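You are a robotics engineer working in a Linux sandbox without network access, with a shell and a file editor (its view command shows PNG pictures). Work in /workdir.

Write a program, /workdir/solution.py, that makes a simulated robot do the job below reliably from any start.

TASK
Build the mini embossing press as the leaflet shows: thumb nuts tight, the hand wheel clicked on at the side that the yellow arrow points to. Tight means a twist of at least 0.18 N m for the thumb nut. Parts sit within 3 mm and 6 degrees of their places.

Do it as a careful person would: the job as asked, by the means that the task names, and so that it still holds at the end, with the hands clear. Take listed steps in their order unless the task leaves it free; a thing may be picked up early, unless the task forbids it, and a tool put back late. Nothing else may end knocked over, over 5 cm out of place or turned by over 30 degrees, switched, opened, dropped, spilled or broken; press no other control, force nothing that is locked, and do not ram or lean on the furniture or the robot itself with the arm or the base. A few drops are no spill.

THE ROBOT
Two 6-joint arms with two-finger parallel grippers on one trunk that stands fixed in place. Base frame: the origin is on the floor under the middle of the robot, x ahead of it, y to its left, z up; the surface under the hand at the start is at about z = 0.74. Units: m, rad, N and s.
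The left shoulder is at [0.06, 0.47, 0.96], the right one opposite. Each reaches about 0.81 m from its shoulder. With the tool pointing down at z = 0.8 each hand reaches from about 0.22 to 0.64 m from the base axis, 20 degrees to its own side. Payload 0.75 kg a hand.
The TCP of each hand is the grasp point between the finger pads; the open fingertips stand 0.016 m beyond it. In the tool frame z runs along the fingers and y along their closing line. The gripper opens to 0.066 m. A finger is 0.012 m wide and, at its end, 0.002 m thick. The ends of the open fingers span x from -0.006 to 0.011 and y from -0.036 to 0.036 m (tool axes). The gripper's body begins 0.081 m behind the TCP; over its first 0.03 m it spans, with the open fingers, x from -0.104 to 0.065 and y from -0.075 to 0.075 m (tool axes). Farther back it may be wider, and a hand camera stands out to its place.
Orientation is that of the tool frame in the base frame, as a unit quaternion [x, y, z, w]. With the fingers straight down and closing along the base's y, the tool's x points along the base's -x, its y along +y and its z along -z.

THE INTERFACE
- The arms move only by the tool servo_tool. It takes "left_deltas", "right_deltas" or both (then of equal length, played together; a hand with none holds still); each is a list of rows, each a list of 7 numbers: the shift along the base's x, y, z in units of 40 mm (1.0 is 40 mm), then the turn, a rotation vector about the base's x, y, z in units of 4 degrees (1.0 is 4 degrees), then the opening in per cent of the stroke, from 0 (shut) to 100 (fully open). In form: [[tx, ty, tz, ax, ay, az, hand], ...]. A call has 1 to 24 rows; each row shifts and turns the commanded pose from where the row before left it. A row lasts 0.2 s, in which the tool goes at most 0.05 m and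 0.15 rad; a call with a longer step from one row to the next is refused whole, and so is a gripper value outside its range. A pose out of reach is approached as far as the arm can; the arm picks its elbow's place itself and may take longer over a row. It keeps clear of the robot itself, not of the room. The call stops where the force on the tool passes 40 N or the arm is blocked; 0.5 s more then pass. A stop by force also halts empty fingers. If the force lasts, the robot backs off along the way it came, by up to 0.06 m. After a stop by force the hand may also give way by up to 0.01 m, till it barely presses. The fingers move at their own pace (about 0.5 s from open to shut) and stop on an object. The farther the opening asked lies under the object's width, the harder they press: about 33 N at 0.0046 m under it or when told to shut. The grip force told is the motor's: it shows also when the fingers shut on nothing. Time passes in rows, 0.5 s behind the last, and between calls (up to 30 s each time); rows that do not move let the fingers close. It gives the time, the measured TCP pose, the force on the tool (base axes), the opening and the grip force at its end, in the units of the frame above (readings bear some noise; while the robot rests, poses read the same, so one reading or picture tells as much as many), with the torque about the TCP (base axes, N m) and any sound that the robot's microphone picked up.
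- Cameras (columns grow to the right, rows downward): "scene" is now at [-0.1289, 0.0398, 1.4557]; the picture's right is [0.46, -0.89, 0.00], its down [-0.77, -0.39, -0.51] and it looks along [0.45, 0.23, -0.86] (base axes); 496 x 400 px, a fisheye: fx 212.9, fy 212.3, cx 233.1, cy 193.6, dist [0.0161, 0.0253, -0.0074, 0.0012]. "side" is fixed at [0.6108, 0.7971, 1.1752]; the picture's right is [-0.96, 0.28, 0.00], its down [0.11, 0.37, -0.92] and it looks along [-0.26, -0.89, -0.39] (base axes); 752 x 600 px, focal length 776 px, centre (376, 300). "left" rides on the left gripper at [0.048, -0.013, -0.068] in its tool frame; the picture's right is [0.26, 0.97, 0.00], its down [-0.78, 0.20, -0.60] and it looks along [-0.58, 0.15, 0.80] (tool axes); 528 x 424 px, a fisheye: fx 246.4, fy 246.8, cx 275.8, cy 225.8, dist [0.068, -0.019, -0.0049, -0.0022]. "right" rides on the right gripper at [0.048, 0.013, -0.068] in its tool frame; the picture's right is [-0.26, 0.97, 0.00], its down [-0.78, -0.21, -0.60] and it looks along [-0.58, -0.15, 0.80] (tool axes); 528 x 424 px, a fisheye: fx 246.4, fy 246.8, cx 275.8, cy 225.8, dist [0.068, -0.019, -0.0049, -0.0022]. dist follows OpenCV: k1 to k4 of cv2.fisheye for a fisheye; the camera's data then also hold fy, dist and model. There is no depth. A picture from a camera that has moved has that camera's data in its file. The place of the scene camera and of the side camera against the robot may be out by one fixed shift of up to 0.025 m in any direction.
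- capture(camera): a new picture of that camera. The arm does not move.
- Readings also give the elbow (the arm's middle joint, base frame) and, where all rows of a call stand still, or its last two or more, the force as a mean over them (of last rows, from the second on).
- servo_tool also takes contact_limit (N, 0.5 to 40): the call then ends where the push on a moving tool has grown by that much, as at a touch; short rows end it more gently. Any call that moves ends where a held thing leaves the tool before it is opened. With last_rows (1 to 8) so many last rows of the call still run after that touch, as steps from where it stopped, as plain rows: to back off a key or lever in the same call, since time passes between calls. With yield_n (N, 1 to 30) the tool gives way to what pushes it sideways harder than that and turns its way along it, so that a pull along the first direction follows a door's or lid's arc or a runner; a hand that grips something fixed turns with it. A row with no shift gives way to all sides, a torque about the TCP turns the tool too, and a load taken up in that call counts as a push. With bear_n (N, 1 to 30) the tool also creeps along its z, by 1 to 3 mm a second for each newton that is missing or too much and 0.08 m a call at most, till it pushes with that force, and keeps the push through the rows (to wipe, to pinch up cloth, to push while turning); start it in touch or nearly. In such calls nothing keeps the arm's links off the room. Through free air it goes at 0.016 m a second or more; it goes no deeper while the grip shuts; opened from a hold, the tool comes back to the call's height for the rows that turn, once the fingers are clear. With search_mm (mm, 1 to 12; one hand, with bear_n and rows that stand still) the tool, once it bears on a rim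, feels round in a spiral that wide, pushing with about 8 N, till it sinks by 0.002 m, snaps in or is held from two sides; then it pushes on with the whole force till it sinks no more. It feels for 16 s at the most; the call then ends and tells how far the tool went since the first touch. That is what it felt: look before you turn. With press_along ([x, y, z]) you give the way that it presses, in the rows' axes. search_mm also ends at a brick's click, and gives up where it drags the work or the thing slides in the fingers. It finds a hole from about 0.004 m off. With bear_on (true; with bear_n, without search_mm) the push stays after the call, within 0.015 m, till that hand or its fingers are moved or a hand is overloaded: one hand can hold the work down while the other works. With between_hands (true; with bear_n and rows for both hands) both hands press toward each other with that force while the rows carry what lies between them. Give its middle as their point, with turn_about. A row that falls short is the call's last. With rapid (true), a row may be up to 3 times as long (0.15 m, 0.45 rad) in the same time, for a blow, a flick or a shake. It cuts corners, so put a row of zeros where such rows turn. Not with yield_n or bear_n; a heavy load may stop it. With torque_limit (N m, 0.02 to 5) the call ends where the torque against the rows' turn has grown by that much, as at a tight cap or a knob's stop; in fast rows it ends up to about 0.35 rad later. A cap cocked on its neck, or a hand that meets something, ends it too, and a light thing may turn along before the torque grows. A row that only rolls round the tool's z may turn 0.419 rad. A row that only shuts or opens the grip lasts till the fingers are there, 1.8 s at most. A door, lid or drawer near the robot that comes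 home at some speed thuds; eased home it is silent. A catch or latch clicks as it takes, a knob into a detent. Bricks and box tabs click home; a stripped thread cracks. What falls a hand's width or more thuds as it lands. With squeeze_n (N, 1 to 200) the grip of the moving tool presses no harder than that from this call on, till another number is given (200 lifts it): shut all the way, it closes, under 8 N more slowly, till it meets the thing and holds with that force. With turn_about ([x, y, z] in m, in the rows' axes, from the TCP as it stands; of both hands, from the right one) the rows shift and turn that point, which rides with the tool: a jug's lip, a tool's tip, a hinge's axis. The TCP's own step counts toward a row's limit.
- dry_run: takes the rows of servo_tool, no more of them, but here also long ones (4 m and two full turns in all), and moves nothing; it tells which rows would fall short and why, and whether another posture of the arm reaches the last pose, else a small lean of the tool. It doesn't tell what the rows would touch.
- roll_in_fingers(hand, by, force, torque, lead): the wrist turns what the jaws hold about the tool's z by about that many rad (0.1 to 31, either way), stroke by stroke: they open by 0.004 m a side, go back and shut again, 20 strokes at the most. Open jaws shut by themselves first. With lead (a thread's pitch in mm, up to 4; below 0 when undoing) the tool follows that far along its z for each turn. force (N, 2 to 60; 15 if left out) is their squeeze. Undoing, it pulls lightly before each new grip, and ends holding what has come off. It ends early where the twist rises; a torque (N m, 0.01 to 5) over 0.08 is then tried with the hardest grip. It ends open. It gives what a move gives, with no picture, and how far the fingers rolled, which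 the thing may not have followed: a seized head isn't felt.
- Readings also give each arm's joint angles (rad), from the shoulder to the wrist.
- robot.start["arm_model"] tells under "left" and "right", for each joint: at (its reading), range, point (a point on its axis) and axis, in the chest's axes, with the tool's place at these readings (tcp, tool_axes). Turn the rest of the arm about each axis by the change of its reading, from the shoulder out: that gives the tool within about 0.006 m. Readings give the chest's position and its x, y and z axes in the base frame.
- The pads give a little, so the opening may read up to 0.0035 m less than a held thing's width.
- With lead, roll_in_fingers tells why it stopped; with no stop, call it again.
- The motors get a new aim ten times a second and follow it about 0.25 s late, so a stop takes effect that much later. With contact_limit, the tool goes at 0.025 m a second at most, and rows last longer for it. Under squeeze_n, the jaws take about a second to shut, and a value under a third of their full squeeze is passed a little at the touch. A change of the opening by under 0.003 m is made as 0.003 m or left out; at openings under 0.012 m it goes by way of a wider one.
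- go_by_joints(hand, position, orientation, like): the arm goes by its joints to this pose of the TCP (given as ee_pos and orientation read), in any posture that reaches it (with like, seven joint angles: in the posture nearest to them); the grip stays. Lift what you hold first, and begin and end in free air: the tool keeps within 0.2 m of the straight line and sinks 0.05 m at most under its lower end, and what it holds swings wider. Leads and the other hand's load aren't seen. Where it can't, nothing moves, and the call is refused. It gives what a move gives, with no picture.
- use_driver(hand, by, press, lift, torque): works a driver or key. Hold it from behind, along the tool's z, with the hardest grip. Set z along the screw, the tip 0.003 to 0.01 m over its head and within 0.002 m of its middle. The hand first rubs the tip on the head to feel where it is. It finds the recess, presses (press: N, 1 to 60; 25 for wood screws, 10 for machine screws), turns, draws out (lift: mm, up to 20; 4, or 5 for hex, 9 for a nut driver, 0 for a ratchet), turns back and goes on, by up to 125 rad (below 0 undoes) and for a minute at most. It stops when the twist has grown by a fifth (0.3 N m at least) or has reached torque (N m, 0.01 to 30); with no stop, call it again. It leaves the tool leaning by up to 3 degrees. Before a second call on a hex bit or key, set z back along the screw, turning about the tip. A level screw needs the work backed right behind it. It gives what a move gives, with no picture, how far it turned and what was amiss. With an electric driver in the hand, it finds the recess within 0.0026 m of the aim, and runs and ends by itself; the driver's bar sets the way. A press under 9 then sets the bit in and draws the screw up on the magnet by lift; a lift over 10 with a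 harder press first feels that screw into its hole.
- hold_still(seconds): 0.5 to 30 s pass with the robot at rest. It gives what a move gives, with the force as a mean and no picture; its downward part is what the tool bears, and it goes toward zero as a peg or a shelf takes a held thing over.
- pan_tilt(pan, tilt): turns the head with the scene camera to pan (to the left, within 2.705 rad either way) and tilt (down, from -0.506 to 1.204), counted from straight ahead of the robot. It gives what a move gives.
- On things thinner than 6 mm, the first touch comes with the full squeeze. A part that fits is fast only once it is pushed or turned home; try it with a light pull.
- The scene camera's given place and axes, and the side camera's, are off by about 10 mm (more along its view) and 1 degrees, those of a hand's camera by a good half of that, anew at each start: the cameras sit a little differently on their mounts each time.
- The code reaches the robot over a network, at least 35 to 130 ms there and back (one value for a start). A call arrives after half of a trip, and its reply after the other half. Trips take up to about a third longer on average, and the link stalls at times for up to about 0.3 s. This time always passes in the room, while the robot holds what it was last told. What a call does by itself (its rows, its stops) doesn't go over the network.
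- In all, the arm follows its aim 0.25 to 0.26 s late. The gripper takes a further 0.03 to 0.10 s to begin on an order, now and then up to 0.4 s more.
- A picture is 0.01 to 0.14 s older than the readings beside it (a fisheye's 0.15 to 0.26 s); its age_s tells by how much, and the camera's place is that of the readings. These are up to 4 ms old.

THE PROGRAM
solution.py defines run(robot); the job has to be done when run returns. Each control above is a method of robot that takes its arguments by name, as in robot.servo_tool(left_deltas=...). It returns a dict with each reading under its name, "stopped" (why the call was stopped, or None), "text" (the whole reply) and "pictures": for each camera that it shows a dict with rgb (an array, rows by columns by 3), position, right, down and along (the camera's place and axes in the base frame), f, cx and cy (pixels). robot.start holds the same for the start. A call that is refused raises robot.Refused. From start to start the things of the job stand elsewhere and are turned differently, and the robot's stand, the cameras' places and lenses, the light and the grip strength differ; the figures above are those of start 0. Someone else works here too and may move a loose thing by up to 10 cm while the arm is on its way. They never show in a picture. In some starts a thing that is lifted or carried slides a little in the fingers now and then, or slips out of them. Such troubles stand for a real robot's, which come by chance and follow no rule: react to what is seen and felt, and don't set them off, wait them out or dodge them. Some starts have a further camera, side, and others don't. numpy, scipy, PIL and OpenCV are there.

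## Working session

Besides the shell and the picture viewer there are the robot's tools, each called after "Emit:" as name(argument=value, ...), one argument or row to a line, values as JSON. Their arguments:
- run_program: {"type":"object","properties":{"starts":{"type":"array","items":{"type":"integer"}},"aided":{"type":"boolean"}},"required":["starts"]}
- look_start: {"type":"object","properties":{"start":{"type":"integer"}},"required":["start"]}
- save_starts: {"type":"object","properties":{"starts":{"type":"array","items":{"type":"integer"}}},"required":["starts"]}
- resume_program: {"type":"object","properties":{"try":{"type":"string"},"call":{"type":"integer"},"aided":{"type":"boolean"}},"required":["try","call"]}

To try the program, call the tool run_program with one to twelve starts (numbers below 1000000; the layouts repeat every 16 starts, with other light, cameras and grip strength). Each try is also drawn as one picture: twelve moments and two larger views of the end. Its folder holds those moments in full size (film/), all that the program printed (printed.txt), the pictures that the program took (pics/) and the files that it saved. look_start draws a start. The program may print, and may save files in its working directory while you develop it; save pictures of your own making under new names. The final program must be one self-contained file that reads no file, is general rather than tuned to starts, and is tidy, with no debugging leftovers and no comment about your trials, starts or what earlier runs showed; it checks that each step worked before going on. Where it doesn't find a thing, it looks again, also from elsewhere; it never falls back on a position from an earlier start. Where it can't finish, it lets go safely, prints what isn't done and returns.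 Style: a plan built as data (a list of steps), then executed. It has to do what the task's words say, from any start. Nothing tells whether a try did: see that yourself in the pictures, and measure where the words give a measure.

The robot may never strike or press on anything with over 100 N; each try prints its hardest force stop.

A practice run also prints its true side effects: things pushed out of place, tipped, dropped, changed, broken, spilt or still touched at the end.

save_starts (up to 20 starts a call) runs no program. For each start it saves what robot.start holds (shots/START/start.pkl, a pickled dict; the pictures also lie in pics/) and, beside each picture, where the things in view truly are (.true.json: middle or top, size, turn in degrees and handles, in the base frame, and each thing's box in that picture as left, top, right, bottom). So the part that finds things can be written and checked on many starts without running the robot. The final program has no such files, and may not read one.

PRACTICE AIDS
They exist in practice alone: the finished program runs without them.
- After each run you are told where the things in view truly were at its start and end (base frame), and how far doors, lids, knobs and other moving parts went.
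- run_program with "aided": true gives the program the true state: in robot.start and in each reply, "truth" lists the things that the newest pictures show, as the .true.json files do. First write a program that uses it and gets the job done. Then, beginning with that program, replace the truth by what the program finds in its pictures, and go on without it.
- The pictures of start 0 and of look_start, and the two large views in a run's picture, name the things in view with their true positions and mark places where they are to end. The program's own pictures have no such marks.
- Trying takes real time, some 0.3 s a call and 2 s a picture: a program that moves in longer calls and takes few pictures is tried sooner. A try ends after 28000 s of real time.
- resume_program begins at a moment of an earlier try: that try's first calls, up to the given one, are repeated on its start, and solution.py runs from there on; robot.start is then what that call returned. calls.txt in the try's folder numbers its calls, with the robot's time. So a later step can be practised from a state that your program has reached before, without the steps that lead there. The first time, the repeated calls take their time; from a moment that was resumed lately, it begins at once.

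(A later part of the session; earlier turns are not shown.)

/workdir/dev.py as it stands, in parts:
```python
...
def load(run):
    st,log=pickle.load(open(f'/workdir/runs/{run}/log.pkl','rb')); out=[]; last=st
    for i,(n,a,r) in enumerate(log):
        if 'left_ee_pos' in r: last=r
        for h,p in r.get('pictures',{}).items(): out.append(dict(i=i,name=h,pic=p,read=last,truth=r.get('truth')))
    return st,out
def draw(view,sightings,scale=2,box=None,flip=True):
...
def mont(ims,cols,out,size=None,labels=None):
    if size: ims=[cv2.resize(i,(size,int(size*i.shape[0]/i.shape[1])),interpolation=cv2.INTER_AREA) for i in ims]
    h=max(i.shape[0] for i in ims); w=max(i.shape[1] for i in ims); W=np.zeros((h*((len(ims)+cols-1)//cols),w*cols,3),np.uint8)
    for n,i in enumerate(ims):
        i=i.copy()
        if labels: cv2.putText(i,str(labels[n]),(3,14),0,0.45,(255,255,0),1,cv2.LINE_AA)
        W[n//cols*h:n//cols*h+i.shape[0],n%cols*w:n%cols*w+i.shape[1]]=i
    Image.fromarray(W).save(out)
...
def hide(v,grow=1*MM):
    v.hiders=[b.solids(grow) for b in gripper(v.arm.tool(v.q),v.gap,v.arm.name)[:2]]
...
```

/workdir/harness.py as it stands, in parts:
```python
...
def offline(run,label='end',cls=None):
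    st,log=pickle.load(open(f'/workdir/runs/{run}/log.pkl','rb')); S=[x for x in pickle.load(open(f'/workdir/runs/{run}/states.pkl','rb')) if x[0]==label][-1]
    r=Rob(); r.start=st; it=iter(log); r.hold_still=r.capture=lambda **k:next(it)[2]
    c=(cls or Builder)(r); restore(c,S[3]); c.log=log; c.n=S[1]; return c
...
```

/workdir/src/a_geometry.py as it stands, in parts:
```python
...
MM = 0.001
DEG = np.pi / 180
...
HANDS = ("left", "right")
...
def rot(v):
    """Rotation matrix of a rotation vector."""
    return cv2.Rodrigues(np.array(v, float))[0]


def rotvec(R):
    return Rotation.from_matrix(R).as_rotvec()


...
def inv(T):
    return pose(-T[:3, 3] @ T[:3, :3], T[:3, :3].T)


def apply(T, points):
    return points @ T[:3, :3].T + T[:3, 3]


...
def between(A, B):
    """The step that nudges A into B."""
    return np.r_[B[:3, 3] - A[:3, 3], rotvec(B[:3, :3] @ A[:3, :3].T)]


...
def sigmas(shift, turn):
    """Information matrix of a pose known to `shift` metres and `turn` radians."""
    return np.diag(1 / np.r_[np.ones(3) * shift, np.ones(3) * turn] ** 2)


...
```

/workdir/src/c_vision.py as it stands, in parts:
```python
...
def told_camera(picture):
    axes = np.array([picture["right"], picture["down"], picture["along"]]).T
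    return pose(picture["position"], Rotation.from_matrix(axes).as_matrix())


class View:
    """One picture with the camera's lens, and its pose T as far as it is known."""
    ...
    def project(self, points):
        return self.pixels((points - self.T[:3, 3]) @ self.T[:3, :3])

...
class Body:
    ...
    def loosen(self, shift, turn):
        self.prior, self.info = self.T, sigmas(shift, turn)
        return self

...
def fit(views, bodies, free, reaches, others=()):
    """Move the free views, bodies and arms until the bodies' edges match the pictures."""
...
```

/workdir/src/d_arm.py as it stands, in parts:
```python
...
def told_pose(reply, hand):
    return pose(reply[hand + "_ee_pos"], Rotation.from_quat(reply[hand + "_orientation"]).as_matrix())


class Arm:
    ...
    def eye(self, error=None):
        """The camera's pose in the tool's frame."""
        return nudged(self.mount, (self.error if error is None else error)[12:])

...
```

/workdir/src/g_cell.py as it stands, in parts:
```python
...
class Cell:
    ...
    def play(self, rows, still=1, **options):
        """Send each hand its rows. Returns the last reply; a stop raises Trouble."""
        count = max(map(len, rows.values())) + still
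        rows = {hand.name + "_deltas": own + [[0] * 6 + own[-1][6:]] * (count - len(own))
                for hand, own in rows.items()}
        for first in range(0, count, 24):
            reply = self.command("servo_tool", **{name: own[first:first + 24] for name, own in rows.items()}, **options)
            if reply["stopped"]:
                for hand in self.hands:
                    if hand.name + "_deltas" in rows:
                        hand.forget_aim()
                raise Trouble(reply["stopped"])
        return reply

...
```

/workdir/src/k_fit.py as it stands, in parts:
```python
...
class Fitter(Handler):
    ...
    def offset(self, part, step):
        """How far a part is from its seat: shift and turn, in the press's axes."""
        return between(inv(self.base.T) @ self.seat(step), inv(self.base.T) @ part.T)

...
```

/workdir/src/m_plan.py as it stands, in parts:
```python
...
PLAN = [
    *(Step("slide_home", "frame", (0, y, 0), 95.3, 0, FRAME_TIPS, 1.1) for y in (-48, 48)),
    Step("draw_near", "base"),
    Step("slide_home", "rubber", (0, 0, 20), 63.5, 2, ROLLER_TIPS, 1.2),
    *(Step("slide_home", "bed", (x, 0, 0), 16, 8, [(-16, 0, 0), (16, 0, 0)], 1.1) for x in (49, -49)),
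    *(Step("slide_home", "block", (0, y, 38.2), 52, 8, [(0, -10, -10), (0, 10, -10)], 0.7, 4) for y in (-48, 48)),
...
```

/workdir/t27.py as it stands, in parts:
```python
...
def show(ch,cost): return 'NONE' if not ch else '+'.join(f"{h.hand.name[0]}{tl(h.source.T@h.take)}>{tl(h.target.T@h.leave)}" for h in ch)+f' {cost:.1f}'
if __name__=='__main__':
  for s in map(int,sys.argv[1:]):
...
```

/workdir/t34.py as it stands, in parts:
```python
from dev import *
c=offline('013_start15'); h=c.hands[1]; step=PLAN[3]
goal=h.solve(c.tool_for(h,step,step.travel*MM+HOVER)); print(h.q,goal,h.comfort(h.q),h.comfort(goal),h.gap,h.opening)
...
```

```bash
cd /workdir; tail -n +2 runs/014_start0/notes.txt | cut -c1-150 | head -40; echo; grep -v trim runs/014_start11/notes.txt | cut -c1-130 | sed -n 8,60p
```

```text
STEP frame (0, -48, 0) ['left'] 0.58 131 54
  locate frame 0.8 [ 1.84 -9.93 -1.52] [-6.93 -1.26  0.22]
   trim [ 2.81  0.5  -1.8 ] [-0.13  0.17  0.25]
   trim [-0.49 -1.06 -0.35] [0.74 0.12 0.2 ]
  locate frame 0.58 [-0.03  0.89  0.12] [ 0.56 -0.05  0.36]
   trim [2.62 0.06 1.  ] [-0.09 -0.21  0.11]
   trim [-1.1   1.18 -0.22] [ 0.04 -0.09  0.03]
  gap 17.7 18.2
  locate frame 0.72 [-3.41  0.67  0.53] [0.55 0.71 1.78]
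  locate frame 0.79 [-0.85  0.42  0.19] [ 0.25  0.71 -0.27]
  observer 0.262 0.94 [0.37 0.24]
  measure [0.92 0.79 0.87 0.71] [-0.15 -0.09  0.05] [-0.1   0.11 -0.11] [-0.64  0.19 -0.1 ]
   trim [ 0.26  0.16 -0.29] [ 0.57 -0.18 -0.16]
  measure [0.91 0.77 0.84 0.71] [-0.06  0.03  0.09] [ 0.    0.04 -0.03] [ 0.23 -0.04 -0.24]
   swoop 2.49 [-2.56  0.86 94.82] [ 0.36 -0.16 -0.22]
   swoop 0.4 [-0.33  0.25 97.89] [-0.02  0.1  -0.09]
   dip [ 1.37 -1.52 95.07] [-0.04 -0.5  -0.48]
  advance 101.3 [ -0.22  -0.42 101.49] [-0.   -0.27  0.18]
  measure [0.92 0.8  0.88 0.7 ] [-0.53 -0.4  -0.21] [-0.26  0.52 -0.4 ] [-0.08 -0.02  0.24]
   swoop 1.42 [-0.24 -1.44 98.79] [-0.07 -0.14 -0.22]
   swoop 1.21 [-0.46  1.16 93.79] [0.14 0.08 0.19]
   swoop 0.51 [ 0.42 -0.37 99.56] [-0.15 -0.28 -0.02]
   dip [-1.15  0.13 89.63] [-0.16 -0.27 -0.08]
  measure [0.9  0.78 0.89 0.73] [-0.19 -0.11  0.01] [-0.12  0.14 -0.08] [-0.19  0.02 -0.13]
  entered 1 [ 0.11 -0.04 90.16] [-0.34 -0.1  -0.11]
  advance 72.1 [ 1.2  -0.98 87.09] [-0.2  -1.36 -0.37]
Traceback (most recent call last):
  File "solution.py", line 2006, in run
    cell.perform(step)
    ~~~~~~~~~~~~^^^^^^
  File "solution.py", line 1956, in perform
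    return getattr(self, step.action)(hops[0], step)
           ~~~~~~~~~~~~~~~~~~~~~~~~~~^^^^^^^^^^^^^^^
  File "solution.py", line 1836, in slide_home
    raise Trouble("the " + step.kind + " sticks")
<run_path>.Trouble: the frame sticks

MARK end 88 227.1 cpu 54 14:45

  observer 0.24 0.99 [0.25 0.23]
  measure [0.89 0.75 0.9  0.79] [-0.8  -0.18  0.54] [-0.07  0.61  0.11] [ 0.11  0.07 -0.76]
  measure [0.89 0.75 0.9  0.79] [-0.39 -0.04  0.18] [0.01 0.3  0.02] [-0.13  0.38 -0.07]
   swoop 0.68 [-0.64  0.3  99.88] [0.4  0.19 0.18]
   swoop 0.36 [ 0.32  0.12 97.85] [ 0.02 -0.06 -0.24]
   dip [ 2.74  0.85 96.75] [ 0.09 -0.74  0.04]
  advance 101.3 [ -0.8   -2.19 100.18] [-0.5   0.07 -0.  ]
  measure [0.82 0.76 0.9  0.81] [-0.67 -0.19 -0.58] [-0.1   0.85  0.29] [-0.03  0.08 -0.27]
   swoop 2.14 [-2.33 -0.29 97.65] [-0.17  0.34 -0.01]
   swoop 1.36 [-0.13 -1.43 98.  ] [-0.26 -0.02 -0.13]
   swoop 0.72 [-0.58 -0.54 96.45] [-0.06  0.09  0.03]
   dip [ 2.37  1.26 96.41] [ 0.1  -0.7   0.44]
  advance 101.3 [ -0.93   0.03 101.28] [0.16 0.09 0.07]
  measure [0.9  0.73 0.91 0.82] [-1.51 -0.22 -0.23] [-0.12  1.44  0.04] [ 0.07 -0.25  0.16]
   swoop 1.54 [-1.63  0.13 98.13] [ 0.12 -0.    0.03]
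   swoop 0.65 [-0.69 -0.26 97.73] [0.23 0.24 0.04]
   dip [ 2.44  1.4  96.24] [ 0.24 -0.46  0.54]
  advance 101.3 [ -0.17  -1.49 100.48] [-0.22 -0.12 -0.05]
  measure [0.9  0.75 0.91 0.81] [-1.36 -0.11 -0.32] [-0.05  1.31 -0.06] [-0.02  0.12  0.03]
   swoop 1.44 [-1.44  0.29 98.14] [-0.22 -0.08 -0.1 ]
   swoop 0.12 [ 0.1   0.24 96.3 ] [0.2  0.06 0.11]
   dip [ 2.34  1.84 96.33] [ 0.48 -0.64  0.44]
  advance 101.3 [ -0.55  -0.85 101.27] [-0.03  0.16  0.05]
  measure [0.9  0.74 0.9  0.82] [-1.34 -0.03 -0.43] [-0.01  1.42 -0.11] [0.09 0.15 0.12]
   swoop 2.42 [-3.06  0.33 98.43] [ 0.44  0.34 -0.15]
   swoop 1.04 [-0.28 -1.16 97.23] [-0.46 -0.02  0.11]
   swoop 0.27 [-0.62  0.07 97.6 ] [ 0.22  0.12 -0.2 ]
   dip [ 1.69  1.17 96.21] [ 0.29 -0.58  0.44]
  advance 101.3 [ -0.1   -1.59 101.26] [-0.21 -0.24  0.06]
  measure [0.92 0.73 0.91 0.81] [-1.01 -0.15 -0.23] [-0.1   0.97  0.  ] [-0.04 -0.34  0.01]
   swoop 1.94 [-1.6  -0.97 96.6 ] [0.02 0.37 0.16]
   swoop 0.55 [ 0.07 -0.73 98.15] [ 0.05 -0.45  0.08]
   dip [ 3.18  0.99 96.41] [ 0.12 -1.25  0.72]
  advance 101.3 [ -0.25  -0.77 101.75] [-0.32  0.    0.08]
  measure [0.9  0.74 0.91 0.79] [-1.5   0.01 -0.5 ] [-0.    1.47 -0.07] [ 0.16  0.12 -0.31]
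   swoop 1.94 [-2.26  1.01 98.29] [ 0.27  0.39 -0.06]
   swoop 0.95 [-0.58 -0.29 97.25] [-0.2  -0.07 -0.05]
   swoop 0.32 [-0.22  0.31 98.22] [-0.2  -0.21 -0.05]
   dip [ 2.37  1.88 96.31] [-0.07 -0.91  0.37]
  advance 101.3 [ -1.26  -0.35 100.8 ] [ 0.05  0.14 -0.11]
  measure [0.92 0.75 0.9  0.81] [-1.5  -0.14 -0.25] [-0.11  1.45 -0.09] [-0.46  0.41  0.3 ]
   swoop 2.38 [-2.9  -0.38 96.99] [0.32 0.52 0.27]
   swoop 0.93 [ 0.19 -1.28 97.92] [-0.06 -0.09 -0.42]
   swoop 0.16 [-0.21 -0.68 98.42] [-0.27 -0.09 -0.12]
   dip [ 3.17  0.78 95.82] [-0.1  -1.    0.56]
  advance 101.3 [ -0.82  -0.33 100.15] [ 0.13 -0.09  0.11]
  measure [0.91 0.74 0.91 0.83] [-1.8   0.16 -0.42] [ 0.13  1.7  -0.07] [-0.16  0.06 -0.16]
   swoop 1.93 [-1.29  0.41 96.41] [ 0.55  0.35 -0.04]
   swoop 0.52 [ 0.63 -0.17 97.47] [-0.14 -0.12 -0.12]
   dip [ 2.89  1.45 96.18] [ 0.02 -0.81  0.55]
  advance 101.3 [ -0.36  -0.67 100.85] [-0.46 -0.01  0.49]
  measure [0.93 0.74 0.91 0.8 ] [-0.56 -0.51 -0.28] [-0.39  0.63  0.04] [ 0.42 -0.29  0.25]
   swoop 1.42 [-2.37  0.53 97.35] [0.13 0.37 0.02]
```

```bash
cd /workdir; grep -v -e trim -e locate runs/014_start8/notes.txt | cut -c1-130 | head -150
```

```text
MARK 0 51 124.4 cpu 50 14:43
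STEP frame (0, -48, 0) ['right'] 0.9 124 51
  gap 17.5 18.2
  observer 0.21 0.85 [0.29 0.24]
  measure [0.92 0.68 0.97 0.79] [-0.02 -4.56  0.24] [-3.37 -0.02 -0.01] [-0.47  0.86  0.65]
  measure [0.94 0.68 0.96 0.86] [-0.21 -0.4   0.05] [-0.29  0.16  0.01] [ 0.28 -0.12 -0.15]
   swoop 2.54 [  1.83   1.92 100.58] [-0.12 -0.13  0.41]
   swoop 0.63 [ 0.26  0.56 98.34] [-0.03 -0.15 -0.18]
   dip [ 0.15  0.71 89.42] [-0.08 -0.21 -0.09]
  measure [0.93 0.66 0.97 0.84] [ 0.09 -0.02 -0.04] [-0.03 -0.06  0.04] [-0.24  0.1  -0.11]
  entered 0 [-0.17 -0.05 89.23] [ 0.02 -0.1  -0.03]
  advance 71.4 [-0.11  0.39 70.7 ] [-0.34 -0.02  0.01]
  advance 53.5 [ 0.98  0.65 53.83] [-0.2  -0.15 -0.09]
  advance 35.7 [ 0.65  0.19 35.44] [-0.22 -0.15  0.24]
  advance 17.8 [ 0.74  0.09 17.26] [-0.17 -0.18  0.12]
  advance 0.0 [0.92 0.34 0.12] [-0.15 -0.43  0.1 ]
  measure [0.91 0.78 0.95 0.76] [ 0.18  2.31 -0.52] [ 2.04 -0.34  0.67] [-0.51  0.14 -0.02]
  seated [ 0.63  2.18 -0.22] [ 1.69 -0.16  0.62]
MARK 1 85 206.6 cpu 52 14:44
STEP frame (0, 48, 0) ['left'] 0.35 207 85
  gap 17.7 18.2
  observer 0.248 0.97 [0.28 0.21]
  measure [0.69 0.66 0.87 0.77] [-1.39  0.79  0.37] [ 0.49  1.16 -0.46] [ 0.68 -1.19 -0.74]
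  measure [0.73 0.7  0.89 0.8 ] [-0.15  0.59  0.03] [ 0.45  0.09 -0.04] [-0.45 -0.53  0.24]
   swoop 1.2 [  0.97  -0.87 104.08] [-0.84 -0.43 -0.05]
   swoop 0.38 [ 0.3  -0.27 98.57] [-0.15 -0.06  0.03]
   dip [ 2.08 -1.32 95.45] [-0.02 -0.9  -0.39]
  advance 101.3 [ -1.23   0.45 100.3 ] [0.18 0.3  0.11]
  measure [0.78 0.7  0.89 0.78] [-0.71 -0.02 -0.16] [ 0.01  0.66 -0.09] [-0.07  0.4  -0.14]
   swoop 1.48 [-0.51  1.51 97.16] [-0.15  0.04 -0.08]
   swoop 1.16 [ 1.09 -0.59 97.87] [ 0.1  -0.21 -0.13]
   swoop 0.17 [ 0.1  -0.13 98.97] [-0.04  0.04 -0.06]
   dip [ 1.41 -1.28 95.26] [ 0.13 -0.83 -0.58]
  advance 101.3 [-1.34  0.64 98.44] [ 0.23 -0.2   0.27]
  measure [0.69 0.7  0.89 0.8 ] [-0.85  0.07 -0.14] [ 0.08  0.8  -0.09] [ 0.26 -0.19  0.16]
   swoop 1.05 [ 0.53  0.69 98.77] [-0.27 -0.46  0.28]
   swoop 0.76 [-0.22 -0.96 96.98] [-0.02 -0.   -0.13]
   swoop 1.22 [-1.11  0.47 96.18] [0.27 0.15 0.08]
   swoop 0.93 [-0.89  0.25 97.81] [-0.06  0.14 -0.02]
   swoop 0.38 [ 0.32  0.07 98.11] [-0.06 -0.11 -0.02]
   dip [ 1.33 -1.53 95.31] [ 0.   -0.73 -0.58]
  advance 101.3 [-1.1   0.7  98.69] [ 0.27 -0.1   0.08]
  measure [0.75 0.7  0.89 0.8 ] [-0.28 -0.15 -0.11] [-0.13  0.29 -0.02] [-0.06 -0.12  0.02]
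   swoop 1.98 [-0.66  2.16 96.88] [ 0.03  0.02 -0.09]
   swoop 0.39 [ 0.14 -0.21 99.62] [-0.14 -0.48  0.09]
   dip [ 0.17  0.96 87.77] [ 0.36 -0.48  0.04]
  measure [0.83 0.69 0.89 0.82] [-0.02 -0.05 -0.03] [-0.04  0.03  0.01] [-0.06  0.38 -0.04]
  entered 3 [-0.06 -0.22 87.72] [ 0.32 -0.2   0.15]
  advance 70.2 [ 1.66  0.62 70.69] [ 0.04 -0.58 -0.31]
  advance 52.6 [ 1.59  0.7  53.04] [-0.03 -0.33 -0.07]
  advance 35.1 [ 1.22  0.85 34.01] [ 0.01 -0.33 -0.14]
  advance 17.5 [ 1.11  1.02 18.64] [ 0.06 -0.46  0.14]
  advance 0.0 [0.57 1.04 1.15] [-0.05 -0.32  0.14]
  measure [0.93 0.82 0.93 0.81] [-0.3   0.41 -0.34] [-0.24 -0.18  0.11] [-0.31  0.02  0.33]
  seated [-0.12  0.39 -0.56] [-0.09 -0.13  0.25]
MARK 2 140 305.5 cpu 56 14:47
DRAW [-0.04 -0.02  0.  ] [] 306 140
  gap 17.7 18.2
  drag [-40. -16.   0.] [0. 0. 0.] [0. 0. 0.]
  drag [-19.84  -1.54  -0.  ] [-11.84   1.66  -2.89] [ 0.79 -1.26 -1.92]
  drag [-11.05   4.64  -0.  ] [-18.92   6.61  -5.22] [ 1.04 -1.58 -3.32]
  drag [-8.77  5.66 -0.  ] [-25.49  11.34  -5.6 ] [ 1.05 -1.8  -4.03]
  drag [-8.19  5.78 -0.  ] [-31.92  15.99  -5.49] [ 1.05 -1.91 -4.38]
  press 0.71 [ 0.53 -1.2  -0.03] [-0.34 -0.29 -0.23]
MARK 3 157 331.2 cpu 58 14:48
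STEP rubber (0, 0, 20) ['right'] 1.21 331 157
  gap 31.2 32.0
  observer 0.234 0.85 [0.3  0.25]
  measure [0.83 0.89 0.81 0.86] [ 0.01 -0.04  0.07] [ 0.34 -0.01 -0.05] [0.66 0.01 0.02]
  measure [0.78 0.89 0.79 0.86] [-0.02  0.04 -0.03] [-0.17  0.05  0.  ] [ 0.09 -0.02  0.26]
   swoop 2.5 [-1.21  2.72 67.87] [ 0.05 -0.06  0.12]
   swoop 0.49 [ 0.13 -0.43 66.53] [-0.1  -0.35 -0.42]
   dip [-0.58  0.1  56.9 ] [ 0.06 -0.36 -0.27]
  measure [0.78 0.89 0.78 0.83] [ 0.02  0.04 -1.09] [ 2.38 -0.2   0.12] [ 0.05 -0.45 -0.32]
  entered 0 [ 0.02 -0.57 56.01] [ 2.55 -0.12 -0.25]
  advance 38.0 [-1.08 -0.05 37.76] [ 0.1   0.08 -0.02]
  advance 20.0 [-0.23  1.34 20.33] [ 0.18 -0.03  0.26]
  advance 2.0 [-0.55  0.4   1.81] [ 0.09 -0.14  0.37]
  measure [0.82 0.94 0.8  0.88] [ 0.12 -0.33 -0.28] [-0.26  0.01  0.42] [-0.16  0.11  0.13]
  seated [ 0.34 -0.43 -0.41] [-0.23  0.06  0.45]
MARK 4 194 410.1 cpu 74 14:50
STEP bed (49, 0, 0) ['right'] 0.3 410 194
  gap 50.4 52.0
  observer 0.284 0.63 [0.31 0.25]
  measure [0.28 0.85 0.86 0.62] [ 0.13 -0.06 -0.02] [-0.12 -0.2   0.02] [ 0.39  0.91 -0.13]
  measure [0.2  0.88 0.87 0.66] [0.05 0.03 0.05] [ 0.08 -0.08 -0.01] [-0.12  0.06  0.01]
   swoop 0.67 [ 0.72  0.14 19.61] [ 0.3  -0.13 -0.09]
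   swoop 0.48 [-0.   -0.51 18.31] [-0.17  0.07 -0.06]
   dip [-0.69 -0.57  9.32] [-0.17  0.07  0.03]
  measure [0.14 0.87 0.87 0.65] [-0.03  0.06 -0.01] [ 0.13  0.06 -0.05] [-0.32  0.04  0.11]
  entered 0 [-0.22 -0.11  9.62] [-0.15 -0.03 -0.07]
  advance 8.0 [-0.31 -0.    8.  ] [-0.03 -0.15 -0.14]
  measure [0.46 0.96 0.87 0.71] [-0.69 -0.19 -0.04] [-1.18  0.22  0.13] [0.18 0.22 0.11]
  seated [-0.83 -0.46 -0.26] [-1.16  0.25  0.17]
MARK 5 226 459.6 cpu 77 14:51
STEP bed (-49, 0, 0) ['left'] 0.73 460 226
  gap 50.4 52.0
  observer 0.217 1.0 [0.28 0.33]
  measure [0.85 0.71 0.7  0.67] [ 0.07 -0.06 -0.05] [-0.05  0.04 -0.13] [-0.63 -0.89 -0.29]
  measure [0.82 0.66 0.67 0.73] [-0.09  0.2  -0.07] [0.47 0.29 0.2 ] [ 0.25 -0.15  0.22]
   swoop 0.29 [-0.17  0.27 18.91] [ 0.15 -0.3  -0.01]
   dip [-0.08  0.26 10.3 ] [ 0.11 -0.3   0.12]
  measure [0.8  0.65 0.69 0.65] [-0.13 -0.05  0.07] [-0.13  0.04 -0.08] [-0.22 -0.05 -0.26]
  entered 0 [-0.16  0.04 10.46] [-0.1  -0.35 -0.05]
  advance 8.0 [ 0.01  0.17 10.35] [-0.21 -0.2   0.03]
  measure [0.86 0.89 0.71 0.77] [-0.03 -0.2  -0.61] [ 0.18 -1.    0.29] [-0.33 -0.34  0.03]
  seated [ 0.3   0.13 -0.69] [ 0.23 -1.03  0.34]
MARK 6 256 509.6 cpu 81 14:52
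STEP block (0, -48, 38.2) [] 9.0 510 256
Traceback (most recent call last):
  File "solution.py", line 2006, in run
    cell.perform(step)
    ~~~~~~~~~~~~^^^^^^
  File "solution.py", line 1953, in perform
    raise Trouble("no way to bring the " + step.kind + " to its place")
<run_path>.Trouble: no way to bring the block to its place

MARK end 256 509.6 cpu 100 14:53
```

```bash
cd /workdir; grep -e dip -e advance -e swoop -e entered runs/014_start7/notes.txt | cut -c1-100; grep -e dip runs/014_start11/notes.txt | awk '{printf "%s ", $0}' | tr -s ' ' | sed 's/\] \[[^]]*\]/]/g' | cut -c1-900; echo; tail -14 runs/014_start11/notes.txt | head -4 | cut -c1-130
cat > t37.py <<'E'
from dev import *
def lastviews(c,n=2):
    V=[]; last=None
    for i,e in enumerate(c.log[:c.n]):
        if e is None: continue
        k,a,r=e
        if k=='capture' and a['camera'] in HANDS: V.append((i,a['camera'],r['pictures'][a['camera']]))
    out=[]
    for i,name,p in V[-n:]:
        h=c.hands[HANDS.index(name)]; v=View(p,h); v.gap=h.gap; hide(v); out.append(v)
    return out
if __name__=='__main__':
    ims=[]
    for run in sys.argv[1:]:
        c=offline(run); h=[h for h in c.hands if h.load][0]; part=h.load; V=lastviews(c)
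        V[1].info=sigmas(2*MM,.5*DEG); c.base.loosen(2*MM,.7*DEG); part.loosen(3*MM,4*DEG)
        S=fit(V,[c.base,part],[c.base,part,V[1]],(6,4,3,2),c.things); print(run,c.offset(part,PLAN[0])*[1e3,1e3,1e3,57.3,57.3,57.3])
        for v in V:
            u=v.project(apply(c.base.T,np.array([0,-.048,.1]))); ims.append(cv2.resize(draw(v,S,6,(u,60)),(480,480),interpolation=cv2.INTER_AREA))
    mont(ims,2,'v/a.png')
E
OMP_NUM_THREADS=1 python t37.py 014_start11 014_start7
```

```text
   swoop 2.64 [  2.05  -1.88 102.32] [-0.33 -0.02 -0.36]
   swoop 0.95 [-1.   -0.14 97.8 ] [-0.18  0.2   0.29]
   swoop 1.13 [-0.31  1.16 95.89] [ 0.08  0.2  -0.11]
   swoop 0.68 [ 0.12 -0.7  98.16] [-0.18 -0.16 -0.07]
   dip [ 0.32 -0.34 90.98] [-0.18 -0.33 -0.07]
  entered 0 [-0.41  0.54 90.73] [ 0.63 -0.67  0.04]
  advance 72.6 [ 4.43 -1.57 87.99] [ 0.   -1.71 -0.54]
 dip [ 2.74 0.85 96.75] dip [ 2.37 1.26 96.41] dip [ 2.44 1.4 96.24] dip [ 2.34 1.84 96.33] dip [ 1.69 1.17 96.21] dip [ 3.18 0.99 96.41] dip [ 2.37 1.88 96.31] dip [ 3.17 0.78 95.82] dip [ 2.89 1.45 96.18] dip [ 1.01 1.74 95.89] dip [ 1.74 -0.1 96.1 ] dip [ 2.18 1.88 95.84] dip [ 0.33 0.55 95.64] dip [ 3.78 0.07 95.83] dip [ 1.63 2.74 95.75] dip [ 1.77 0.41 95.7 ] dip [ 3.16 2.67 96. ] dip [ 0.72 1.15 95.51] dip [ 2.76 0.23 96.01] dip [ 2.12 3.25 95.48] dip [ 0.98 1.17 95.94] dip [ 3.62 0.83 95.76] dip [ 1.55 3.06 95.89] dip [ 2.62 -0.36 96.04] 

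  File "solution.py", line 2006, in run
    cell.perform(step)
    ~~~~~~~~~~~~^^^^^^
  File "solution.py", line 1956, in perform
014_start11 [  0.73  -0.62 102.15  -0.15  -0.03  -0.07]
014_start7 [-0.49  0.42 90.02  0.46  0.11 -0.22]
```

View /workdir/v/a.png

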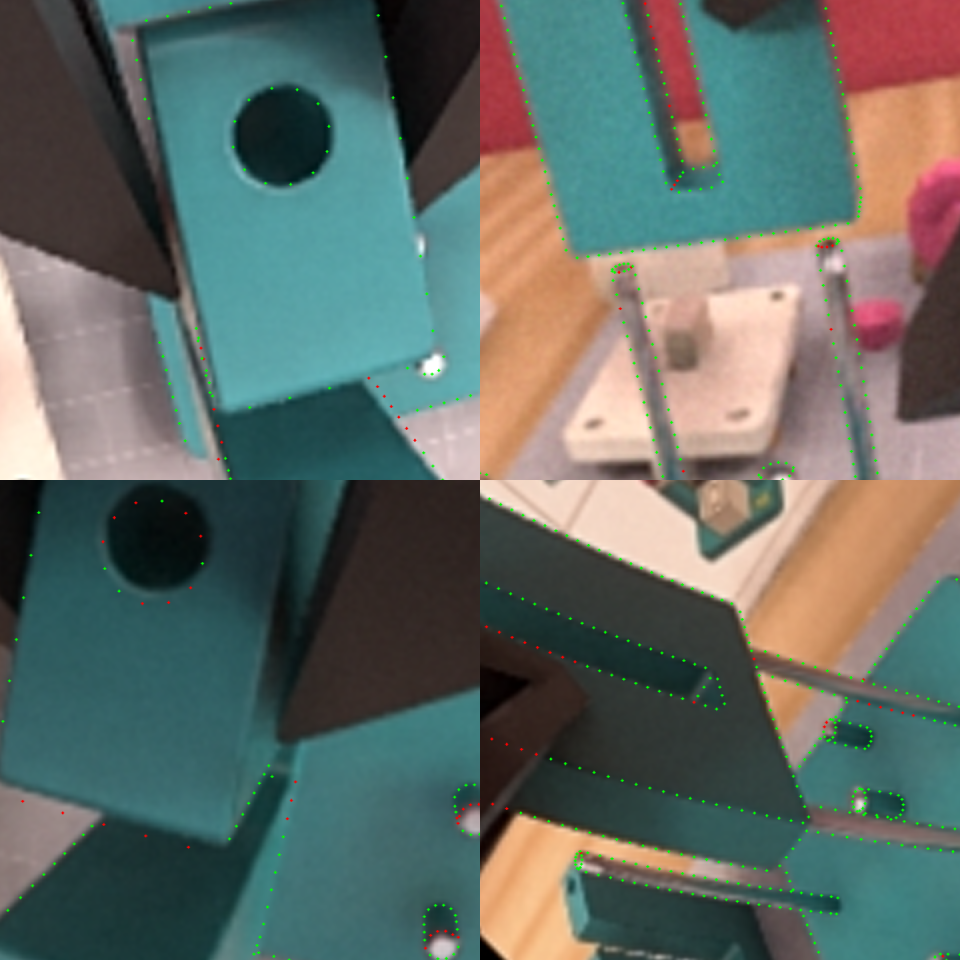

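```bash
cd /workdir; cat > t38.py <<'E'
from dev import *
for run in ('014_start0','014_start11','014_start8'):
    c=offline(run); L=c.log; D=[]
    for i in range(50,len(L)-1):
        if L[i][0]=='servo_tool' and L[i+1][0]=='capture':
            name=L[i+1][1]['camera']
            if name+'_deltas' not in L[i][1]: continue
            h=c.hands[HANDS.index(name)]
            A=told_pose(L[i][2],name); B=told_camera(L[i+1][2]['pictures'][name])@inv(h.mount)
            r=np.array(L[i][1][name+'_deltas']); still=int((np.cumsum(np.abs(r[::-1,:6]).sum(1))==0).sum())
            D.append(np.r_[i,still,between(A,B)[:3]/MM,L[i+1][2].get('t',np.nan)-L[i][2]['t']])
    D=np.array(D); print(run,len(D),'rms',np.sqrt((D[:,2:5]**2).mean(0)),'median',np.median(np.abs(D[:,2:5]),0))
    if run=='014_start0': print(D)
print(L[60][2]['text'][:1500] if L[60][0]=='servo_tool' else L[61][2]['text'][:1500])
print([k for k in L[62][2]], L[62][0])
E
OMP_NUM_THREADS=1 python t38.py
```

```text
014_start0 8 rms [1.13 0.23 0.52] median [1.09 0.21 0.41]
[[52.    2.    1.07 -0.26  0.19   nan]
 [56.    2.    1.16 -0.17  0.87   nan]
 [59.    2.    0.77  0.26  0.37   nan]
 [64.    1.    1.31  0.07  0.44   nan]
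 [66.    2.    1.01 -0.4   0.69   nan]
 [72.    1.    1.07 -0.02  0.31   nan]
 [78.    2.    1.12 -0.26  0.57   nan]
 [84.    2.    1.41 -0.17  0.38   nan]]
014_start11 37 rms [1.51 0.41 0.42] median [1.61 0.14 0.27]
014_start8 41 rms [0.45 0.78 0.21] median [0.32 0.83 0.16]
t: 174.1
left_ee_pos: [0.408, 0.3443, 0.9196]
left_orientation: [0.967, -0.007, 0.242, 0.079]
left_wrist_force: [0.2, -0.4, -1.1]
left_mean force: [0.01, 0.08, -0.4]
left_moment: [0.0, -0.02, 0.03]
left_finger_gap: 0.066
left_grip_force: 0.0
left_joint angles: [0.354, -0.113, 0.0, 2.292, -0.035, 0.449, -2.775]
left_elbow: [0.0841, 0.4611, 1.265]
right_ee_pos: [0.399, -0.1089, 0.9491]
right_orientation: [0.926, 0.039, 0.375, 0.005]
right_wrist_force: [4.8, 10.5, -4.6]
right_mean force: [5.2, 9.87, -4.11]
right_moment: [-0.13, 0.13, -0.17]
right_finger_gap: 0.0175
right_grip_force: 32.2
right_joint angles: [1.059, 0.29, 0.0, 1.759, -0.901, 0.864, -1.637]
right_elbow: [0.1299, -0.346, 1.2311]
right joints allow a turn about the tool's z of: [4.712, -1.396]
chest position: [0.0, 0.0001, 0.9599]
chest axes: [[1.0, 0.0, 0.0], [0.0, 1.0, 0.0], [0.0, 0.0, 1.0]]
head pan, tilt: [-0.002, 0.899]
['stopped', 'text', 'taken', 'pictures'] capture
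```

```bash
cd /workdir; cat > t38.py <<'E'
from dev import *
for run in ('014_start0','014_start11','014_start8','013_start15'):
    c=offline(run); L=c.log
    for name in HANDS:
        h=c.hands[HANDS.index(name)]; A=[];B=[];last=None; I=[]
        for i,(k,a,r) in enumerate(L):
            if k!='capture': last=r
            elif a['camera']==name: A.append(told_pose(last,name)); B.append(told_camera(r['pictures'][name])); I.append(i)
        A=np.array(A);B=np.array(B); d=(B[:,:3,3]-A[:,:3,3]).ravel()/MM
        out=[]
        for M in (A[:,:3,:3].reshape(-1,3),np.concatenate([A[:,:3,:3],np.tile(np.eye(3),(len(A),1,1))],2).reshape(-1,6)):
            x=np.linalg.lstsq(M,d,rcond=None)[0]; res=(d-M@x).reshape(-1,3); out.append((x,res.std(0)))
        Rm=np.array([rotvec((inv(a@h.mount)@b)[:3,:3]) for a,b in zip(A,B)])/DEG
        print(run,name,len(A),'used',h.mount[:3,3]/MM,'| m',*out[0],'| m+b',*out[1],'| rot',Rm.mean(0),Rm.std(0))
        if run=='014_start11' and name=='right': print(res[:,0].round(1))
E
OMP_NUM_THREADS=1 python t38.py
```

```text
014_start0 left 19 used [ 46.76 -12.49 -67.44] | m [ 47.72 -12.39 -67.34] [0.21 0.2  0.21] | m+b [ 47.53 -12.47 -67.69   0.65  -0.16  -0.1 ] [0.16 0.14 0.16] | rot [-0.02  0.   -0.02] [0.04 0.04 0.05]
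014_start0 right 15 used [ 47.45  12.03 -68.11] | m [ 47.71  12.63 -68.17] [0.13 0.19 0.1 ] | m+b [ 47.56  12.6  -68.06   0.3   -0.35   0.1 ] [0.14 0.13 0.1 ] | rot [ 0.03  0.01 -0.05] [0.05 0.05 0.04]
014_start11 left 37 used [ 46.93 -11.74 -67.8 ] | m [ 47.94 -12.49 -67.93] [0.22 0.28 0.24] | m+b [ 47.51 -12.54 -67.72   0.11   0.68  -0.09] [0.12 0.14 0.18] | rot [0.07 0.05 0.07] [0.08 0.08 0.05]
014_start11 right 47 used [ 46.71  12.53 -68.34] | m [ 47.91  12.34 -67.99] [0.27 0.25 0.19] | m+b [ 47.48  12.55 -67.83   0.43   0.28   0.4 ] [0.17 0.13 0.16] | rot [ 0.17  0.03 -0.02] [0.07 0.06 0.05]
[ 0.3 -0.1 -0.1 -0.2  0.1 -0.1  0.   0.   0.4  0.4  0.  -0.3  0.  -0.   0.1 -0.1 -0.2  0.1  0.  -0.1  0.1  0.1 -0.   0.1 -0.1  0.   0.   0.2  0.3  0.  -0.3  0.1 -0.2 -0.1 -0.  -0.  -0.2 -0.1  0.1
 -0.  -0.4  0.1 -0.  -0.1  0.1  0.2 -0.2]
014_start8 left 41 used [ 47.18 -13.12 -67.75] | m [ 47.54 -12.55 -67.51] [0.2  0.16 0.15] | m+b [ 47.52 -12.62 -67.75   0.18  -0.54  -0.09] [0.18 0.14 0.15] | rot [-0.15 -0.09 -0.07] [0.09 0.09 0.07]
014_start8 right 49 used [ 48.1   11.87 -68.06] | m [ 47.5   12.63 -68.27] [0.23 0.18 0.18] | m+b [ 47.52  12.54 -67.75  -0.2   -0.47   0.45] [0.19 0.15 0.16] | rot [-0.08 -0.11 -0.01] [0.09 0.08 0.05]
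013_start15 left 41 used [ 46.83 -12.43 -67.81] | m [ 47.72 -12.52 -67.51] [0.19 0.16 0.15] | m+b [ 47.61 -12.52 -67.96   0.62   0.18  -0.31] [0.13 0.14 0.13] | rot [-0.17  0.05  0.03] [0.1  0.06 0.06]
013_start15 right 50 used [ 47.13  12.84 -68.24] | m [ 47.64  12.85 -68.05] [0.24 0.26 0.17] | m+b [ 47.5   12.59 -67.89   0.47  -0.13   0.33] [0.17 0.2  0.15] | rot [-0.21  0.11  0.02] [0.08 0.1  0.08]
```

```bash
cd /workdir; cat > t39.py <<'E'
from dev import *
for name in HANDS:
    Ms=[]
    for s in range(16):
        st=pickle.load(open(f'shots/{s}/start.pkl','rb')); M=inv(told_pose(st,name))@told_camera(st['pictures'][name]); Ms.append(np.r_[M[:3,3]/MM,Rotation.from_matrix(M[:3,:3]).as_euler('ZXY',degrees=True)])
    print(name,np.mean(Ms,0),np.std(Ms,0))
    out=[]
    for run in ('014_start0','014_start11','014_start8','013_start15','013_start0','014_start7'):
        st,L=pickle.load(open(f'runs/{run}/log.pkl','rb')); A=[];B=[]
        for k,a,r in L:
            if k!='capture': last=r
            elif a['camera']==name: A.append(told_pose(last,name)); B.append(told_camera(r['pictures'][name]))
        A=np.array(A);B=np.array(B); M0=(inv(A[0])@B[0])[:3,:3]
        K=np.concatenate([A[:,:3,:3],np.tile(np.eye(3),(len(A),1,1))],2).reshape(-1,6)
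        x=np.linalg.lstsq(K,np.array([rotvec(b[:3,:3]@(a[:3,:3]@M0).T) for a,b in zip(A,B)]).ravel(),rcond=None)[0]
        m=np.linalg.lstsq(K,(B[:,:3,3]-A[:,:3,3]).ravel()/MM,rcond=None)[0]
        print('  ',m[:3],Rotation.from_matrix(rot(x[:3])@M0).as_euler('ZXY',degrees=True),x[3:]/DEG)
st,L=pickle.load(open('runs/014_start8/log.pkl','rb'))
for i in range(146,156):
    if L[i][0]=='servo_tool': print(i,L[i][2]['right_wrist_force'],L[i][2]['right_moment'],L[i][2]['right_ee_pos'])
E
OMP_NUM_THREADS=1 python t39.py
```

```text
left [ 47.63 -12.62 -67.49  75.17 -36.61   0.04] [0.57 0.48 0.41 0.08 0.07 0.07]
   [ 47.53 -12.47 -67.69] [ 75.23 -36.63   0.01] [-0.    0.    0.05]
   [ 47.51 -12.54 -67.72] [ 75.19 -36.63  -0.  ] [-0.04 -0.1   0.04]
   [ 47.52 -12.62 -67.75] [ 75.23 -36.63   0.02] [0.1  0.08 0.03]
   [ 47.61 -12.52 -67.96] [ 75.17 -36.65  -0.01] [-0.06  0.14  0.06]
   [ 47.5  -12.58 -67.84] [ 75.16 -36.63   0.  ] [ 0.01 -0.   -0.01]
   [ 47.51 -12.57 -67.9 ] [ 75.11 -36.65  -0.  ] [ 0.03 -0.01 -0.01]
right [ 47.53  12.66 -68.24 104.85 -36.6   -0.01] [0.42 0.5  0.19 0.09 0.09 0.09]
   [ 47.56  12.6  -68.06] [104.88 -36.63  -0.  ] [ 0.   -0.02  0.03]
   [ 47.48  12.55 -67.83] [104.73 -36.62  -0.02] [ 0.01 -0.1  -0.07]
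   [ 47.52  12.54 -67.75] [104.82 -36.62  -0.  ] [ 0.11  0.05 -0.03]
   [ 47.5   12.59 -67.89] [104.79 -36.64  -0.01] [-0.06  0.13  0.03]
   [ 47.58  12.52 -67.62] [104.8  -36.63   0.  ] [ 0.03 -0.01 -0.02]
   [ 47.47  12.59 -67.92] [104.8  -36.6   -0.02] [0.01 0.   0.02]
146 [0.7, 2.5, 3.3] [-0.17, 0.08, 0.03] [0.4101, -0.1139, 0.8322]
147 [1.7, 2.2, 7.7] [-0.32, 0.18, -0.1] [0.4103, -0.1148, 0.8317]
148 [17.5, 14.0, -6.7] [-0.37, 0.33, -0.17] [0.3901, -0.1293, 0.8348]
149 [19.1, 12.9, -5.0] [-0.6, 0.47, -0.28] [0.3813, -0.1355, 0.8372]
150 [21.6, 12.1, -3.7] [-0.55, 0.28, -0.38] [0.379, -0.1365, 0.8376]
151 [21.9, 8.4, -4.4] [-0.26, 0.43, -0.34] [0.3784, -0.1366, 0.8375]
152 [21.5, 9.8, -3.1] [-0.27, 0.42, -0.36] [0.3782, -0.1367, 0.8375]
153 [-5.2, -0.8, -1.6] [-0.6, 0.24, -0.17] [0.3785, -0.1374, 0.8378]
154 [-4.1, -4.7, -0.8] [0.07, -0.01, -0.02] [0.3868, -0.1441, 0.8384]
155 [2.0, 0.7, -4.3] [0.1, -0.15, 0.03] [0.3817, -0.147, 0.8808]
```

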